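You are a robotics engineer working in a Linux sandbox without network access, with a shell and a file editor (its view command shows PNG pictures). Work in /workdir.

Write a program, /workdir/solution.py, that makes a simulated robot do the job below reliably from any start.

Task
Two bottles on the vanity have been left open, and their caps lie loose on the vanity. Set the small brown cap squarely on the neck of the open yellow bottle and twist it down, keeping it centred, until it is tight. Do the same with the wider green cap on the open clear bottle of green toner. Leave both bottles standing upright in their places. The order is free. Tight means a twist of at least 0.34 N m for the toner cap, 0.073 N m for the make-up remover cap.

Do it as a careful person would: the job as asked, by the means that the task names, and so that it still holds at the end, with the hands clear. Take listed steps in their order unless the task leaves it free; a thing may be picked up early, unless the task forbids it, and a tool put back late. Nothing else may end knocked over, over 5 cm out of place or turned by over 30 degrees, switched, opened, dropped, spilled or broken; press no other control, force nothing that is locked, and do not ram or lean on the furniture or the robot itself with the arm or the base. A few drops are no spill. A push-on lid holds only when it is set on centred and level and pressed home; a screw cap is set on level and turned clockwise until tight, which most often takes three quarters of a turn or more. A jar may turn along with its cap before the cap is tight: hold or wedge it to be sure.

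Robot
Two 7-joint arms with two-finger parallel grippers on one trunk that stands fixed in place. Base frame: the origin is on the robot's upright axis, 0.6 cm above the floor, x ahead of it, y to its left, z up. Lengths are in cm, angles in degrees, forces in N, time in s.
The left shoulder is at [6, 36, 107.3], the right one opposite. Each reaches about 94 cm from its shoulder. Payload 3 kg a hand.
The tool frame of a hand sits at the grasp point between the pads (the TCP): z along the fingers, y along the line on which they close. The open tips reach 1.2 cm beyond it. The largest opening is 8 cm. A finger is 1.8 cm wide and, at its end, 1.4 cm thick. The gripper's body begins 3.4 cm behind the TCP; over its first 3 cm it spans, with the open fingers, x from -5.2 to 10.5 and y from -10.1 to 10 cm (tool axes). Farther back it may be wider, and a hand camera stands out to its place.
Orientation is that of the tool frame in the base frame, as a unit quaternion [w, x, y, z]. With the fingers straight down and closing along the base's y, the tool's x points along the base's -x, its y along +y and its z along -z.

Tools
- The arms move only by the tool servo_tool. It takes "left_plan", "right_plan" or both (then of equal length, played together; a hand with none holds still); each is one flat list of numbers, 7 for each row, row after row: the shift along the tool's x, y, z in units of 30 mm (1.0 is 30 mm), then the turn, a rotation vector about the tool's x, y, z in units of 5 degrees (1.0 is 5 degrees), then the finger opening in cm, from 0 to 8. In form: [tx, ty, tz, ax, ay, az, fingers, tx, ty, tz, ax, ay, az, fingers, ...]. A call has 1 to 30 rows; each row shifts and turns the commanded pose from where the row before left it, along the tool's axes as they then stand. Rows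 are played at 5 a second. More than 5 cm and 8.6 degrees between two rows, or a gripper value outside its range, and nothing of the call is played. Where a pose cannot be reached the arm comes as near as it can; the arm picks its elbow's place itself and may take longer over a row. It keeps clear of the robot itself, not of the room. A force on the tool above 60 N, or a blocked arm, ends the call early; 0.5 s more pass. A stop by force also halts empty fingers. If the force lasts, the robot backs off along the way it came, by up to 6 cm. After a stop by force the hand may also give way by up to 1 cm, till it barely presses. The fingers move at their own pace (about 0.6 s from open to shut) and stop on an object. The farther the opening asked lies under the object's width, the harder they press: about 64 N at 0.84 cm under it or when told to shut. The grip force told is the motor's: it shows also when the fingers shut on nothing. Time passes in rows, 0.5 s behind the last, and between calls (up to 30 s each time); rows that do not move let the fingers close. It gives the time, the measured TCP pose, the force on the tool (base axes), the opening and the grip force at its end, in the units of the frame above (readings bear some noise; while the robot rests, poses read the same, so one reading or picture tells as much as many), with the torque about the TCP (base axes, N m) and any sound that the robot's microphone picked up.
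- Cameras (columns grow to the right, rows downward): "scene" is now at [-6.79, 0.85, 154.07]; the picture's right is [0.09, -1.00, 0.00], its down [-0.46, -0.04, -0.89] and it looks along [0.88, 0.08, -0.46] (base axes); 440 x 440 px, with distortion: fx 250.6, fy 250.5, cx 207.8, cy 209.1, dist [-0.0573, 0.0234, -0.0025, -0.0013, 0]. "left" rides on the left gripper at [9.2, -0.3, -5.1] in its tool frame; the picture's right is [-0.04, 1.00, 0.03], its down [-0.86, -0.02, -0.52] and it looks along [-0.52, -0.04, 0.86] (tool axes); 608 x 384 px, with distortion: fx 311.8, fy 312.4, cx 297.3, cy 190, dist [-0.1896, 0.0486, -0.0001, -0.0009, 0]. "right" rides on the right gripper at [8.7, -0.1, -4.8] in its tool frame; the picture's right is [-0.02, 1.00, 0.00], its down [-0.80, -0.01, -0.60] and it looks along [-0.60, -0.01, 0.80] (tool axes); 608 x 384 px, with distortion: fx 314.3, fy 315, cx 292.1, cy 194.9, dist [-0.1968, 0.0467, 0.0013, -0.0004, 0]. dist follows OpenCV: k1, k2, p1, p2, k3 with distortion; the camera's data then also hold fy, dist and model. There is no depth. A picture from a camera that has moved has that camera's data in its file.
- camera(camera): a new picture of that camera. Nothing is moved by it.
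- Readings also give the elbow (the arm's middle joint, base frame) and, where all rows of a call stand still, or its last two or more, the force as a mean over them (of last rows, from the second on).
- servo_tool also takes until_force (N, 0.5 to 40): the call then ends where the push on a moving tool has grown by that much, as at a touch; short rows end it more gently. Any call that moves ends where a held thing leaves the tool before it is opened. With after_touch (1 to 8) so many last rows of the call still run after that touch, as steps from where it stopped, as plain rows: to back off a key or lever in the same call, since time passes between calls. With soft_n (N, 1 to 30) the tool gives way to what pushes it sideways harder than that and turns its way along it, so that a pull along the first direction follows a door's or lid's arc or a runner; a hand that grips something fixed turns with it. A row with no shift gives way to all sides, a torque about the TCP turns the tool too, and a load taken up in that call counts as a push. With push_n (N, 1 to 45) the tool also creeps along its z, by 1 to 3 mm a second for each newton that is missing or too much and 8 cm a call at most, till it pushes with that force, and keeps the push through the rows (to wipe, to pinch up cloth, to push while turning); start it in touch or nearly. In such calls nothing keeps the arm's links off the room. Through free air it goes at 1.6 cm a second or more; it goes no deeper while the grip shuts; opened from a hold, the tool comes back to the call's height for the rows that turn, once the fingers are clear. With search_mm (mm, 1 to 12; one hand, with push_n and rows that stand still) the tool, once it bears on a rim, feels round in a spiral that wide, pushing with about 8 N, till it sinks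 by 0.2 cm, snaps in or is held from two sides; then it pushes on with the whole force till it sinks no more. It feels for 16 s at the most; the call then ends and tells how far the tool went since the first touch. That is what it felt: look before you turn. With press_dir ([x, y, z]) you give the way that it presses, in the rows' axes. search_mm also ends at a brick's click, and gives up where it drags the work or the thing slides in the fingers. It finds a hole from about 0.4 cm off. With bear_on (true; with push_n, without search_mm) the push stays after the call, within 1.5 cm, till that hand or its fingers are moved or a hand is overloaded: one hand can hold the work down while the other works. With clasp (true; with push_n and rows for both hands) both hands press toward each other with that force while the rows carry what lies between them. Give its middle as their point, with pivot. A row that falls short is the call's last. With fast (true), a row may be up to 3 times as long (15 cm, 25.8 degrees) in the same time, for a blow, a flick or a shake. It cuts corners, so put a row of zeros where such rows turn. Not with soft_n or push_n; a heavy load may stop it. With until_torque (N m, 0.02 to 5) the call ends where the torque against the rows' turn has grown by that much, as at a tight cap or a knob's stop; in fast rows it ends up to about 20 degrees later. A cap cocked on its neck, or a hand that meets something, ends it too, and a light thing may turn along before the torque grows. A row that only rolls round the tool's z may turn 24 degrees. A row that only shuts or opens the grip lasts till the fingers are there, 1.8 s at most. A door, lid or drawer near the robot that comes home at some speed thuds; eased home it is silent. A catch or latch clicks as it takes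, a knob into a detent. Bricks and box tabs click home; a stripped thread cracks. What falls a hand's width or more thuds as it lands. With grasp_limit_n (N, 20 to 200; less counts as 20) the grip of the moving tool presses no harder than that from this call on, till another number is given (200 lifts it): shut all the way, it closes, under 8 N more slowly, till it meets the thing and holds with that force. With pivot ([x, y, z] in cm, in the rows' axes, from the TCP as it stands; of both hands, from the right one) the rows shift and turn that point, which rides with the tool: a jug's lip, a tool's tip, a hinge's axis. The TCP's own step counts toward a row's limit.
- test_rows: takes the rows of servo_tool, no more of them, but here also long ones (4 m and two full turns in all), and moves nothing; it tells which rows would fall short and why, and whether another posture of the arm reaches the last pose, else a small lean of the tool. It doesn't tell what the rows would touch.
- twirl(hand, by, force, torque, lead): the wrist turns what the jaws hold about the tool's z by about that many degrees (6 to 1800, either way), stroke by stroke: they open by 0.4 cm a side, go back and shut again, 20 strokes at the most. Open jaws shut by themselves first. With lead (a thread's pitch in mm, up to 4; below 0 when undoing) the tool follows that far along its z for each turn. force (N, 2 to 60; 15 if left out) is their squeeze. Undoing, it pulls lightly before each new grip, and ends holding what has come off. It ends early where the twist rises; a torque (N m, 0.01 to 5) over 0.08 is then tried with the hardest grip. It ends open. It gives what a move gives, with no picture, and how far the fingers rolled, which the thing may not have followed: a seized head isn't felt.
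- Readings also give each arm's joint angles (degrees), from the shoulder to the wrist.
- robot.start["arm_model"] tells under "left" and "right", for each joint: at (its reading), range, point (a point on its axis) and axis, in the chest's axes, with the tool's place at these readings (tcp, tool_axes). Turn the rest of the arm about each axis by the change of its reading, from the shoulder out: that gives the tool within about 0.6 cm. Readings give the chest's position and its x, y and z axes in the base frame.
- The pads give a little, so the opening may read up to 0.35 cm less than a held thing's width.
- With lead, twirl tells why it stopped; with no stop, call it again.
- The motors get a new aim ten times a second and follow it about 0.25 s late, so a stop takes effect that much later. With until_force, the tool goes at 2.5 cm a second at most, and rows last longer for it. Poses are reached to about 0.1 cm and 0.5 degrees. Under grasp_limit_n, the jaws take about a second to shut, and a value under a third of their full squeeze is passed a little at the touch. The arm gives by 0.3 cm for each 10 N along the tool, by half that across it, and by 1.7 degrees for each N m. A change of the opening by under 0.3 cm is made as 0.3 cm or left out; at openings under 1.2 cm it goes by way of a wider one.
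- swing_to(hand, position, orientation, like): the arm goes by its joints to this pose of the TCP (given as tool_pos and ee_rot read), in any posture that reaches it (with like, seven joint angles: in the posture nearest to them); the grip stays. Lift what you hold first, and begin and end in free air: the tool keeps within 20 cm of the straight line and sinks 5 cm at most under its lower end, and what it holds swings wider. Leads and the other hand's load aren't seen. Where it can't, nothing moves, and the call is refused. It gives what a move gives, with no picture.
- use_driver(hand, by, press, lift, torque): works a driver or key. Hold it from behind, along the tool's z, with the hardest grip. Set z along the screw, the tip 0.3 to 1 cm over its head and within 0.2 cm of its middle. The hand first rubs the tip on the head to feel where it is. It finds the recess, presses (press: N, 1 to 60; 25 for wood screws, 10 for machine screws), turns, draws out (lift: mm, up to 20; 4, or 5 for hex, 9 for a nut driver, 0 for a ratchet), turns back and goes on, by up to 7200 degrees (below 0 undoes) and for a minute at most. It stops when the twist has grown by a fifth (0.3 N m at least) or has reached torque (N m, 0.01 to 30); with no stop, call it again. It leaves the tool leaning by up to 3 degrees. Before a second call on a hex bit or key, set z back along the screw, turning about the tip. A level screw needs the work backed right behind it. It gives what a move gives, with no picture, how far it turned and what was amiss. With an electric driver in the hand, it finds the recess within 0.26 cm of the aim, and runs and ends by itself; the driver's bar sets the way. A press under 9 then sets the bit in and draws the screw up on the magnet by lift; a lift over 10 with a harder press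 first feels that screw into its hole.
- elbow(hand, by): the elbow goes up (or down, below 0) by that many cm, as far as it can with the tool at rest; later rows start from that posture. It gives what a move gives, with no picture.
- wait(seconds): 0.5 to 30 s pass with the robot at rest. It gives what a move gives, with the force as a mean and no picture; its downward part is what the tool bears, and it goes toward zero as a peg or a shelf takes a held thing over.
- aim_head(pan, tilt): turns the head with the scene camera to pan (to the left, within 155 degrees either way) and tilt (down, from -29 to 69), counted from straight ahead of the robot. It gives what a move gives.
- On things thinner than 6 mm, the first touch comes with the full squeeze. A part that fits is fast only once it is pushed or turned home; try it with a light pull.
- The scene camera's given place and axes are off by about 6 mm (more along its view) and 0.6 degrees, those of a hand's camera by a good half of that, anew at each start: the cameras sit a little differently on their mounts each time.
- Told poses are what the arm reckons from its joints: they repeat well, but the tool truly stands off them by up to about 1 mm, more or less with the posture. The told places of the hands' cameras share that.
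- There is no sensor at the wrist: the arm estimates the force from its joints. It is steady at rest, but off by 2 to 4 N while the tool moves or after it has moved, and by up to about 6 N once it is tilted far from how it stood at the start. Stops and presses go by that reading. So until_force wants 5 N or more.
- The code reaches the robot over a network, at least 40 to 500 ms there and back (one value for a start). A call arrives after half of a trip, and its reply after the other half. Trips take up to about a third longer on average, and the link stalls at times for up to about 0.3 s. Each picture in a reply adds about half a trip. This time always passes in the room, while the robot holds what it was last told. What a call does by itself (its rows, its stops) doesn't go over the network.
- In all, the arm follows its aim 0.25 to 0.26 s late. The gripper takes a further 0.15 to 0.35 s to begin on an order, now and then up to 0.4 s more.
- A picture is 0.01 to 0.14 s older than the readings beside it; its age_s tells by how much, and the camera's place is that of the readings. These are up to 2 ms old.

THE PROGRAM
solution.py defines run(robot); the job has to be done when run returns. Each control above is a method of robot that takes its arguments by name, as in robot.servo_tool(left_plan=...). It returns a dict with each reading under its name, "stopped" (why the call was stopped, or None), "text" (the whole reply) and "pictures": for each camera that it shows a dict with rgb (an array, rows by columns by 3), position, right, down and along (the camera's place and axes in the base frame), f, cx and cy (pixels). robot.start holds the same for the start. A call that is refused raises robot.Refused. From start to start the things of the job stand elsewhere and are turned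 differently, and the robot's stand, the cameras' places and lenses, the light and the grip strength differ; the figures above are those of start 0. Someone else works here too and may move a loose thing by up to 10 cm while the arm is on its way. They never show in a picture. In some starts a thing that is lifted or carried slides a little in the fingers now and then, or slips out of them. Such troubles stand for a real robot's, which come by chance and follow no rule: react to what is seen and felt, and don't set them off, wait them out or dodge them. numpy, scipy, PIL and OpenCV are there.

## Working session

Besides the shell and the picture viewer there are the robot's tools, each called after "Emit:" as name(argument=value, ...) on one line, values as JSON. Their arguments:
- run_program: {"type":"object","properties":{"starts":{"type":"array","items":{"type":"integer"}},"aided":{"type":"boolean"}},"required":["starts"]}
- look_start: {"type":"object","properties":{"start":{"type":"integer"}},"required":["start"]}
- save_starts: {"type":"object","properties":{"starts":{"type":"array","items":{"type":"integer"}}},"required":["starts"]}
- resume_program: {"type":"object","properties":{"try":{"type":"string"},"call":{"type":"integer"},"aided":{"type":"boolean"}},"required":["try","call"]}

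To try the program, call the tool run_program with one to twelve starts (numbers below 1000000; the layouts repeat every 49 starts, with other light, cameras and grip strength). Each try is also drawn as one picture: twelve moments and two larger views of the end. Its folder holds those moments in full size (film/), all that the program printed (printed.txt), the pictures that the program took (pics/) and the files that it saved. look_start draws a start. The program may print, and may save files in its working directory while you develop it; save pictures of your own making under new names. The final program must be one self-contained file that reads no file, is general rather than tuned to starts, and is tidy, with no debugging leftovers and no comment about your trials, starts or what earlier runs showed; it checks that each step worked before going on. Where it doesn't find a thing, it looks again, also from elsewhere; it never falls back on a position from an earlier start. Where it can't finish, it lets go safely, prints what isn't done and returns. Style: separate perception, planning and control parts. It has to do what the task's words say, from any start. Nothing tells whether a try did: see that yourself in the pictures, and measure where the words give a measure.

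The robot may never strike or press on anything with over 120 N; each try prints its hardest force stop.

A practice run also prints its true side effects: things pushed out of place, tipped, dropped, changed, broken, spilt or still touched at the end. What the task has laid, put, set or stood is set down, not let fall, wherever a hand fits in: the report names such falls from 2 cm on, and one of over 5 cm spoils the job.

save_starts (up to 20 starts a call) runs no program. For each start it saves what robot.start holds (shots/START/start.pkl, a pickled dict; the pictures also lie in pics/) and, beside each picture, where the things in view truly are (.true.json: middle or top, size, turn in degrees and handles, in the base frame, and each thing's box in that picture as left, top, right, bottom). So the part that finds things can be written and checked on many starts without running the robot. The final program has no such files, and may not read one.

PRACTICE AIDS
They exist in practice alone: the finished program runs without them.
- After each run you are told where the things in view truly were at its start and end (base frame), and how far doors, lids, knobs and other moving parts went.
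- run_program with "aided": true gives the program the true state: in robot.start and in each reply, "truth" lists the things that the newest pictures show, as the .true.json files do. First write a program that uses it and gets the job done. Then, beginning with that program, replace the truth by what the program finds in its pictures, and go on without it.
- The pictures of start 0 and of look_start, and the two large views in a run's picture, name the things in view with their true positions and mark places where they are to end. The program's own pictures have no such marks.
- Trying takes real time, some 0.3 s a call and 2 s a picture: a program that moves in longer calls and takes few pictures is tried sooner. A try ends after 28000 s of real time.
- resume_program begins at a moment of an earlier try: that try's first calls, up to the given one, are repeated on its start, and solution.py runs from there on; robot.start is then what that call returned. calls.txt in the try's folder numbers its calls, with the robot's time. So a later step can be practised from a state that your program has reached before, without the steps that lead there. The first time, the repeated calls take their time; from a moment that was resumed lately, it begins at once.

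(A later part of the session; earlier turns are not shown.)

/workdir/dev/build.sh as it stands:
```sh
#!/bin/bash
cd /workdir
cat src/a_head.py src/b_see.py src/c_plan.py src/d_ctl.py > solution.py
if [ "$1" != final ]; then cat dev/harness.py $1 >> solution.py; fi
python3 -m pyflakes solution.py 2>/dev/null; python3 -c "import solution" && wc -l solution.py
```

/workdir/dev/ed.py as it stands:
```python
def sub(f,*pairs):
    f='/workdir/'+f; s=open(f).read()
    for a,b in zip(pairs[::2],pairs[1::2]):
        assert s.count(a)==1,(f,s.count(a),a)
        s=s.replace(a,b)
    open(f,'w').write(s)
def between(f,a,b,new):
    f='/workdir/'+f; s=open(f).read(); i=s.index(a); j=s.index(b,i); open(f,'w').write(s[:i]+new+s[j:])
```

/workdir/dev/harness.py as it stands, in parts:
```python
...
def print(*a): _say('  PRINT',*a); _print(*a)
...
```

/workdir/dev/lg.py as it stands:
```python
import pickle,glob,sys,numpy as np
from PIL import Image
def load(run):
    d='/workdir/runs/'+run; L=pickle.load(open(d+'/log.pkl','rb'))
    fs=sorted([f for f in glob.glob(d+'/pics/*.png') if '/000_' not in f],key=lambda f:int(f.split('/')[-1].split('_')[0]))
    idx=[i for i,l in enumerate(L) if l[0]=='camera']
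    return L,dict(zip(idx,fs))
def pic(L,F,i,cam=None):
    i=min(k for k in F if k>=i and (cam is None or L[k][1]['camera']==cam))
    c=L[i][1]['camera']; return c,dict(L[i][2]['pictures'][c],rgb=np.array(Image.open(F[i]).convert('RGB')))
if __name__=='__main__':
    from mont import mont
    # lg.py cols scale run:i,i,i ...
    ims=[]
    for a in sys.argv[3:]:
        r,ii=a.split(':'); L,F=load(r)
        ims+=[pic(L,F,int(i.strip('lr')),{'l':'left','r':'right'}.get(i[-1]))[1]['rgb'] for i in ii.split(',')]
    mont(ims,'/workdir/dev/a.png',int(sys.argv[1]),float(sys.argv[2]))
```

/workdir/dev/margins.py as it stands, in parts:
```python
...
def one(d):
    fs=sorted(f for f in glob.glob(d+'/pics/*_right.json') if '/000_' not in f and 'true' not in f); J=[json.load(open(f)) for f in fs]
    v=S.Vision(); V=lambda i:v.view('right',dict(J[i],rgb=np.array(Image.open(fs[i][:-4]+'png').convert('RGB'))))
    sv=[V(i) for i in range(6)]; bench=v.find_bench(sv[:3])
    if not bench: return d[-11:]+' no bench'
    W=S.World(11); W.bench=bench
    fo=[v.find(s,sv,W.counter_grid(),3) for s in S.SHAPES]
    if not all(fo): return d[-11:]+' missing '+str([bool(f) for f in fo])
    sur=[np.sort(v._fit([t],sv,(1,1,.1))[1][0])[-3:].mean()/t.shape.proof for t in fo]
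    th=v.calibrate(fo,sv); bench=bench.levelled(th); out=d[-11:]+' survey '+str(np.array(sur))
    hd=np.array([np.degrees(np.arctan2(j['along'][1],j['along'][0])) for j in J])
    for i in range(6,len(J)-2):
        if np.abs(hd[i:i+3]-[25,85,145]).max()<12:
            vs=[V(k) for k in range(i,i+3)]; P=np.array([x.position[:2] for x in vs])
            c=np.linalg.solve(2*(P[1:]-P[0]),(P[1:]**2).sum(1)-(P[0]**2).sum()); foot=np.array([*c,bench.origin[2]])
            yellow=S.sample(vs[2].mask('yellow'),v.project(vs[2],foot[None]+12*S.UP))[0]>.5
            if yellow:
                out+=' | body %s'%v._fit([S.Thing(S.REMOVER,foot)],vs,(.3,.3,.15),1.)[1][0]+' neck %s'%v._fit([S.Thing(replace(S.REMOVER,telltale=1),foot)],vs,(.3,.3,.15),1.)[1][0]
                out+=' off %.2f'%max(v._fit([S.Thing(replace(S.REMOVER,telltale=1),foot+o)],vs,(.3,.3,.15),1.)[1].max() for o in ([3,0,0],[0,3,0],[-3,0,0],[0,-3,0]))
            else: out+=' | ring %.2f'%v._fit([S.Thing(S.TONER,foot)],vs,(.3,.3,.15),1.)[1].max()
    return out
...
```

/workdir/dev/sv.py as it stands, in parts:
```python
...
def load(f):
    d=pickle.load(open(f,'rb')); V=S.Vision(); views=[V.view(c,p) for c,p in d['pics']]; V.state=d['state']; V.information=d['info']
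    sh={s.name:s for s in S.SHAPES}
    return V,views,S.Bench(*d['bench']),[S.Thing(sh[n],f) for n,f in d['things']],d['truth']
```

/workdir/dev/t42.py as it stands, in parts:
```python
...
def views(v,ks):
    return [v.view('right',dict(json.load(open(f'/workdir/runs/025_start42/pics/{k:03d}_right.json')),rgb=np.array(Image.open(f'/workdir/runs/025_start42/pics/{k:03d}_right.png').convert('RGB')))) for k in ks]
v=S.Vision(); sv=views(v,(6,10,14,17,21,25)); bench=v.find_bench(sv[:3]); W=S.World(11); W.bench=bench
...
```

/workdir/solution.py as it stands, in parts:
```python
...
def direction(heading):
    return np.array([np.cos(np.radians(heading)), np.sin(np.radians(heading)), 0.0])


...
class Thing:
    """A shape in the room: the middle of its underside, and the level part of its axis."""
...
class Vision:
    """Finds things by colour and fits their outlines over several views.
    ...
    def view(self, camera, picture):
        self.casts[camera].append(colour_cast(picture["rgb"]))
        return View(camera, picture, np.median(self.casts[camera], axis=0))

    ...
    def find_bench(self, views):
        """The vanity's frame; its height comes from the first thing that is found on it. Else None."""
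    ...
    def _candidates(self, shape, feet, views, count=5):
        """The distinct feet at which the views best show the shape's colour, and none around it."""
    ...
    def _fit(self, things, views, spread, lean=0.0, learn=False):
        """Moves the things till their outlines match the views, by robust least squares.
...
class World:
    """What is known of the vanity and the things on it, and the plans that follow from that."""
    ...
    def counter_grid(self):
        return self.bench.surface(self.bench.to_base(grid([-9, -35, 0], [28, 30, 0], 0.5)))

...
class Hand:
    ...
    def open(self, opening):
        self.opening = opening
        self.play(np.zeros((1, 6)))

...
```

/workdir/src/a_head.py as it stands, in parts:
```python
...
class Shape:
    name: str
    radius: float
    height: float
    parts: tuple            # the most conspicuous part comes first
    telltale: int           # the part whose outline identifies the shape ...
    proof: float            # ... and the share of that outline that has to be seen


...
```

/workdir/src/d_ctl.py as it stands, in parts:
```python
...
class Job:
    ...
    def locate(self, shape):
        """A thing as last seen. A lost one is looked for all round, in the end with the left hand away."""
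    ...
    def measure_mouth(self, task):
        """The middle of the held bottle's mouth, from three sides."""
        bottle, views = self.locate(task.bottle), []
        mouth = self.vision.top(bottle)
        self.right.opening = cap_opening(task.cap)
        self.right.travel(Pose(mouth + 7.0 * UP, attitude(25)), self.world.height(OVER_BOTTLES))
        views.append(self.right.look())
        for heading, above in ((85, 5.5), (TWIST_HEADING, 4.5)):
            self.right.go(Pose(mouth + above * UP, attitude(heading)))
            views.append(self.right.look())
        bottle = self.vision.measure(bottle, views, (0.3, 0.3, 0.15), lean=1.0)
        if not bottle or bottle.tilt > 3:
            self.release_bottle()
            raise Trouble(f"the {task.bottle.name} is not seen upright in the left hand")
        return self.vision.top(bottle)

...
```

```bash
cd /workdir && sed -i 's/telltale=1/telltale=2/g; s/ neck / mouth /' dev/margins.py && timeout 500 python3 dev/margins.py 025 026 017 | cut -d'|' -f1,3- | sed 's/survey \[[^]]*\]//' ; grep -B3 -A2 -E "SEE measure toner.*sup \[0\.(2|3|4)[0-9]* +0\.[0-4 ][0-9 ]*\]" runs/01[57]*/trace.txt | cut -c1-190; cd dev; echo $(ls ../runs/025_start41/pics | grep png | sed 's/_left.png/l/;s/_right.png/r/' | head -16)
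```

```text
025_start36  | body [0.52 0.8  0.64] mouth [0.42 0.47 0.53] off 0.19
025_start37  | body [0.5  0.75 0.62] mouth [0.5  0.53 0.55] off 0.20
025_start38  | body [0.59 0.61 0.53] mouth [0.44 0.53 0.52] off 0.22
025_start39  | body [0.59 0.62 0.69] mouth [0.42 0.5  0.55] off 0.20
025_start40  | body [0.44 0.52 0.55] mouth [0.45 0.5  0.56] off 0.20
025_start41 missing [True, False, True, True]
025_start42  | body [0.25 0.3  0.39] mouth [0.44 0.48 0.5 ] off 0.17 | body [0.25 0.33 0.34] mouth [0.45 0.5  0.48] off 0.20
025_start43  | body [0.44 0.59 0.48] mouth [0.45 0.52 0.53] off 0.23
025_start44  | body [0.47 0.56 0.34] mouth [0.45 0.47 0.53] off 0.17 | body [0.48 0.53 0.39] mouth [0.47 0.47 0.47] off 0.19
025_start45  | ring 0.92 | body [0.44 0.83 0.62] mouth [0.5  0.55 0.55] off 0.20
026_start46  | body [0.41 0.55 0.58] mouth [0.5  0.53 0.48] off 0.23
026_start47  | body [0.45 0.73 0.55] mouth [0.42 0.45 0.53] off 0.22
026_start48  | body [0.38 0.53 0.36] mouth [0.44 0.56 0.5 ] off 0.20 | body [0.39 0.52 0.31] mouth [0.45 0.53 0.53] off 0.20 | body [0.48 0.5  0.34] mouth [0.48 0.55 0.52] off 0.17
017_start12  | body [0.48 0.47 0.45] mouth [0.42 0.55 0.53] off 0.19
017_start14  | body [0.64 0.56 0.48] mouth [0.41 0.56 0.58] off 0.16
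017_start15  | body [0.38 0.58 0.39] mouth [0.39 0.52 0.47] off 0.19
017_start18  | body [0.47 0.72 0.62] mouth [0.44 0.53 0.52] off 0.19
017_start19  | body [0.3  0.39 0.41] mouth [0.44 0.5  0.52] off 0.17
017_start21  | body [0.58 0.73 0.61] mouth [0.47 0.47 0.53] off 0.23
017_start25  | body [0.48 0.61 0.52] mouth [0.45 0.48 0.53] off 0.19
017_start27  | body [0.39 0.5  0.42] mouth [0.41 0.56 0.53] off 0.20
017_start32  | body [0.5  0.7  0.72] mouth [0.42 0.48 0.52] off 0.23
017_start33  | body [0.55 0.78 0.61] mouth [0.47 0.53 0.5 ] off 0.19
017_start34  | body [0.34 0.38 0.45] mouth [0.44 0.5  0.48] off 0.17
017_start66  | body [0.45 0.61 0.59] mouth [0.41 0.48 0.47] off 0.16
runs/015_start31/trace.txt-22 35.3 bring/rest_right_hand R [ 53.44 -38.52 115.54] F [-0.1  1.1  0. ] g 8.01   
runs/015_start31/trace.txt-23 37.6 take_bottle/face_bottle L [ 61.69  15.04 115.42] F [-1.  -1.9  1. ] g 5.49   
runs/015_start31/trace.txt-24 40.6 take_bottle/face_bottle L [61.86 15.31 97.43] F [-2.  -4.3 -0.2] g 5.49   
runs/015_start31/trace.txt:     SEE measure toner bottle [64.57  8.7  85.74] tilt 0.0 err [-0.13 -0.1   0.04] sup [0.2  0.42]
runs/015_start31/trace.txt-29 44.4 bring/take_bottle L [62.88 12.27 97.15] F [-1.5 -2.9  1.1] g 5.49   
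runs/015_start31/trace.txt-     SEE measure toner bottle [64.59  8.68 85.73] tilt 0.0 err [-0.11 -0.12  0.03] sup [0.69 0.44]
000l 000r 000_scene.png 006r 010r 014r 017r 021r 025r 029r 033r 041l 043r 047l 049r 065l
```

```bash
cd /workdir && python3 - <<'EOF'
import re,glob
for f in sorted(glob.glob('/workdir/runs/01[45678]*/trace.txt')):
    L=open(f).read().split('\n')
    for i,l in enumerate(L):
        m=re.search(r'SEE measure (toner bottle) \[.*sup \[(.*)\]',l)
        if (m and max(float(x) for x in m.group(2).split())<.5) or 'SEE measure None' in l:
            print(f[14:-10],L[i-1][:70],'||',l.strip()[:150])
EOF
cat > dev/t41.py <<'EOF'
import json,numpy as np,sys,cv2
sys.path.insert(0,'/workdir')
import solution as S
from PIL import Image
np.set_printoptions(suppress=True,precision=2,linewidth=200)
def views(v,ks):
    return [v.view('right',dict(json.load(open(f'/workdir/runs/025_start41/pics/{k:03d}_right.json')),rgb=np.array(Image.open(f'/workdir/runs/025_start41/pics/{k:03d}_right.png').convert('RGB')))) for k in ks]
v=S.Vision(); sv=views(v,(6,10,14,17,21,25)); bench=v.find_bench(sv[:3]); W=S.World(11); W.bench=bench; print(bench)
for c in v._candidates(S.REMOVER,W.counter_grid().reshape(-1,3),sv):
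    (t,),s=v._fit([c],sv,(1,1,.1)); print(c.foot,t.foot,s)
EOF
python3 dev/t41.py
```

```text
014_start14 459 617.0 close_bottle/pick_cap R [66.37  1.07 90.13] F [-0.5  1.3  1. || SEE measure None brown cap [[0.42]]
014_start14 488 655.2 close_bottle/pick_cap R [66.37  1.03 90.13] F [-0.2  1.3  1. || SEE measure None brown cap [[0.41]]
014_start14 517 692.9 close_bottle/pick_cap R [66.25  1.08 90.08] F [-0.5  0.9  2. || SEE measure None brown cap [[0.42]]
014_start14 546 731.2 close_bottle/pick_cap R [66.31  1.19 90.03] F [-0.9  1.3  2. || SEE measure None brown cap [[0.38]]
015_start20 44 67.8 take_bottle/face_bottle L [63.41 17.3  97.83] F [-4.1 -1.1 -0. || SEE measure toner bottle [66.39 10.84 86.13] tilt 0.0 err [ 0.09 -0.16 -0.17] sup [0.06 0.27]
015_start24 24 52.0 take_bottle/face_bottle L [65.84 11.36 99.03] F [ 1.  -1.4  1. || SEE measure toner bottle [68.62  5.08 87.25] tilt 0.0 err [-0.08  0.08  0.05] sup [0.08 0.31]
015_start31 24 40.6 take_bottle/face_bottle L [61.86 15.31 97.43] F [-2.  -4.3 -0. || SEE measure toner bottle [64.57  8.7  85.74] tilt 0.0 err [-0.13 -0.1   0.04] sup [0.2  0.42]
016_start8 176 347.4 take_bottle/face_bottle L [52.05 19.69 96.81] F [ 2.  -4.2   || SEE measure toner bottle [55.81 12.74 85.16] tilt 0.0 err [ 1.61 -2.56 -0.04] sup [0.23 0.3 ]
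016_start8 181 352.1 bring/take_bottle L [54.05 16.38 96.56] F [ 1.2 -3.5  1.3] g || SEE measure None toner bottle [[0.19 0.16]]
018_start1 170 324.7 take_bottle/faces_bottle L [70.07 26.26 95.68] F [-0.4 -0.8  || SEE measure None yellow bottle [[0.25 0.  ]]
018_start2 24 47.1 take_bottle/faces_bottle L [66.37  5.74 97.26] F [-0.9  2.6 -0 || SEE measure None toner bottle [[0. 0.]]
018_start3 44 81.7 take_bottle/faces_bottle L [70.   20.99 96.83] F [ 3.8 -0.5  1 || SEE measure None toner bottle [[0.05 0.09]]
018_start4 74 104.3 close_bottle/pick_cap R [ 65.67  -3.09 103.78] F [ 0.7 -0.7   || SEE measure None green cap [[0.]]
018_start4 285 460.7 close_bottle/pick_cap R [ 65.21 -15.07 103.55] F [0.8 0.7 0. || SEE measure None brown cap [[0.]]
018_start7 24 52.7 take_bottle/faces_bottle L [69.98 14.05 98.67] F [ 2.2 -2.3 -1 || SEE measure None toner bottle [[0.02 0.03]]
018_start8 24 48.6 take_bottle/faces_bottle L [62.63 21.21 97.19] F [ 0.5 -3.3  0 || SEE measure None toner bottle [[0.06 0.23]]
018_start8 154 308.2 take_bottle/faces_bottle L [74.65 17.44 95.79] F [ 1.1 -2.5  || SEE measure None yellow bottle [[0.02 0.03]]
Bench(origin=array([63.61, -2.39, 85.71]), yaw=3)
[81.62  7.57 85.96] [83.32  7.95 85.93] [[0.3  0.08 0.28 0.27 0.64 0.03]]
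[85.51  9.77 85.96] [84.32  8.33 85.94] [[0.09 0.61 0.05 0.02 0.58 0.11]]
[91.05  9.06 85.96] [89.87  8.91 85.95] [[0.08 0.   0.09 0.08 0.   0.  ]]
[89.27 14.48 85.71] [86.82 11.36 85.69] [[0.02 0.11 0.03 0.   0.34 0.02]]
```

```bash
cd /workdir/dev && python3 lg.py 3 0.8 015_start20:45l,45r,50l 015_start24:25l,25r 015_start31:25l && cat > m2.py <<'EOF'
import numpy as np,sys,glob,os,re
os.environ['OMP_NUM_THREADS']='1'
sys.path.insert(0,'/workdir')
import solution as S, lg
from dataclasses import replace
from multiprocessing import Pool
np.set_printoptions(suppress=True,precision=2,linewidth=200)
def one(run):
    L,F=lg.load(run); v=S.Vision(); out=run
    m=re.search(r'SEE calibrate toner bottle \[(.*?)\]',open(f'/workdir/runs/{run}/trace.txt').read())
    if not m: return out
    foot=np.array([float(x) for x in m.group(1).split()])
    for i in [k for k in sorted(F) if L[k][1]['camera']=='left'][:2]:
        w=v.view(*lg.pic(L,F,i))
        f=lambda t,o:v._fit([S.Thing(replace(S.TONER,telltale=t),foot+o)],[w],(.3,.3,.1))[1].max()
        offs=[2.5*S.direction(a) for a in (-65,25,115,205)]
        out+=' | ring %.2f off %.2f  liquid %.2f off %.2f'%(f(1,0),max(f(1,o) for o in offs),f(0,0),max(f(0,o) for o in offs))
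    return out
if __name__=='__main__':
    ds=[d.split('/')[-1] for a in sys.argv[1:] for d in sorted(glob.glob('/workdir/runs/%s_*'%a))]
    with Pool(min(6,os.cpu_count())) as p:
        for o in p.imap(one,ds): print(o,flush=True)
EOF
timeout 500 python3 m2.py 015 017
```

```text
015_start16 | ring 0.89 off 0.19  liquid 0.58 off 0.11 | ring 0.70 off 0.31  liquid 0.50 off 0.16
015_start20 | ring 0.64 off 0.25  liquid 0.30 off 0.12 | ring 0.73 off 0.20  liquid 0.22 off 0.03
015_start24 | ring 0.92 off 0.91  liquid 0.12 off 0.20 | ring 0.80 off 0.78  liquid 0.08 off 0.16
015_start29 | ring 0.64 off 0.23  liquid 0.30 off 0.02 | ring 0.66 off 0.20  liquid 0.12 off 0.05
015_start3 | ring 0.89 off 0.11  liquid 0.17 off 0.06 | ring 0.89 off 0.05  liquid 0.16 off 0.11
015_start31 | ring 0.73 off 0.77  liquid 0.16 off 0.17 | ring 0.70 off 0.16  liquid 0.16 off 0.12
015_start53 | ring 0.70 off 0.09  liquid 0.20 off 0.11 | ring 0.78 off 0.16  liquid 0.22 off 0.16
015_start62 | ring 0.77 off 0.72  liquid 0.25 off 0.25 | ring 0.89 off 0.09  liquid 0.30 off 0.06
015_start72 | ring 0.78 off 0.12  liquid 0.17 off 0.27 | ring 0.78 off 0.28  liquid 0.19 off 0.11
015_start77 | ring 0.75 off 0.78  liquid 0.16 off 0.23 | ring 0.78 off 0.27  liquid 0.16 off 0.11
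015_start79 | ring 0.91 off 0.08  liquid 0.27 off 0.20 | ring 0.88 off 0.06  liquid 0.27 off 0.16
015_start84 | ring 0.78 off 0.09  liquid 0.19 off 0.14 | ring 0.83 off 0.08  liquid 0.22 off 0.11
017_start12 | ring 0.86 off 0.17  liquid 0.34 off 0.12 | ring 0.83 off 0.30  liquid 0.23 off 0.02
017_start14 | ring 0.64 off 0.09  liquid 0.31 off 0.28 | ring 0.77 off 0.03  liquid 0.22 off 0.38
017_start15 | ring 0.88 off 0.14  liquid 0.22 off 0.16 | ring 0.94 off 0.05  liquid 0.34 off 0.06
017_start18 | ring 0.77 off 0.75  liquid 0.20 off 0.23 | ring 0.97 off 0.95  liquid 0.14 off 0.17
017_start19 | ring 0.80 off 0.06  liquid 0.25 off 0.06 | ring 0.92 off 0.33  liquid 0.19 off 0.06
017_start21 | ring 0.62 off 0.62  liquid 0.22 off 0.17 | ring 0.77 off 0.23  liquid 0.20 off 0.12
017_start25 | ring 0.73 off 0.09  liquid 0.27 off 0.11 | ring 0.77 off 0.14  liquid 0.16 off 0.09
017_start27 | ring 0.56 off 0.59  liquid 0.20 off 0.19 | ring 0.62 off 0.62  liquid 0.08 off 0.11
017_start32 | ring 0.58 off 0.52  liquid 0.59 off 0.52 | ring 0.73 off 0.20  liquid 0.25 off 0.08
017_start33 | ring 0.69 off 0.09  liquid 0.38 off 0.11 | ring 0.83 off 0.23  liquid 0.23 off 0.05
017_start34 | ring 0.73 off 0.77  liquid 0.34 off 0.20 | ring 0.86 off 0.88  liquid 0.27 off 0.23
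017_start66 | ring 0.70 off 0.70  liquid 0.25 off 0.25 | ring 0.56 off 0.38  liquid 0.31 off 0.09
```

View /workdir/dev/a.png

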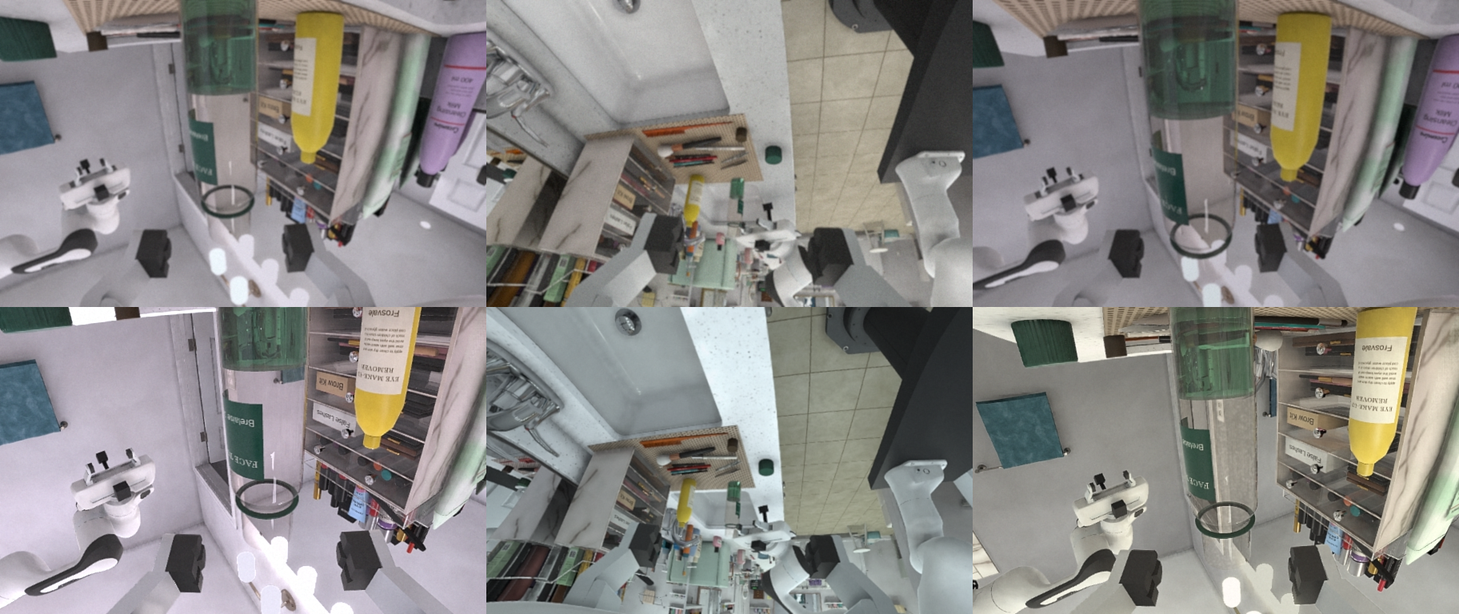

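```bash
cd /workdir/dev && python3 - <<'EOF'
from ed import *
sub('src/d_ctl.py',
'''        """The middle of the held bottle's mouth, from three sides."""
        bottle, views = self.locate(task.bottle), []
''','''        """The middle of the held bottle's mouth, from three sides. The fingers hide much of the rest."""
        by_mouth = replace(task.bottle, telltale=len(task.bottle.parts) - 1)
        bottle, views = Thing(by_mouth, self.locate(task.bottle).foot), []
''')
sub('src/a_head.py','''# the most conspicuous part comes first''','''# the most conspicuous part comes first, an open bottle's mouth last''')
EOF
cd /workdir && dev/build.sh final && diff dev/final_v1.py solution.py; md5sum solution.py; ls runs | sed 's/.*start//' | sort -nu | tail -14 | tr '\n' ' '
```

```text
1269 solution.py
80c80
<     parts: tuple            # the most conspicuous part comes first
---
>     parts: tuple            # the most conspicuous part comes first, an open bottle's mouth last
1132,1133c1132,1134
<         """The middle of the held bottle's mouth, from three sides."""
<         bottle, views = self.locate(task.bottle), []
---
>         """The middle of the held bottle's mouth, from three sides. The fingers hide much of the rest."""
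>         by_mouth = replace(task.bottle, telltale=len(task.bottle.parts) - 1)
>         bottle, views = Thing(by_mouth, self.locate(task.bottle).foot), []
9725c454a60d62f56e0fac79fa52687a  solution.py
42 43 44 45 46 47 48 53 62 66 72 77 79 84 
```

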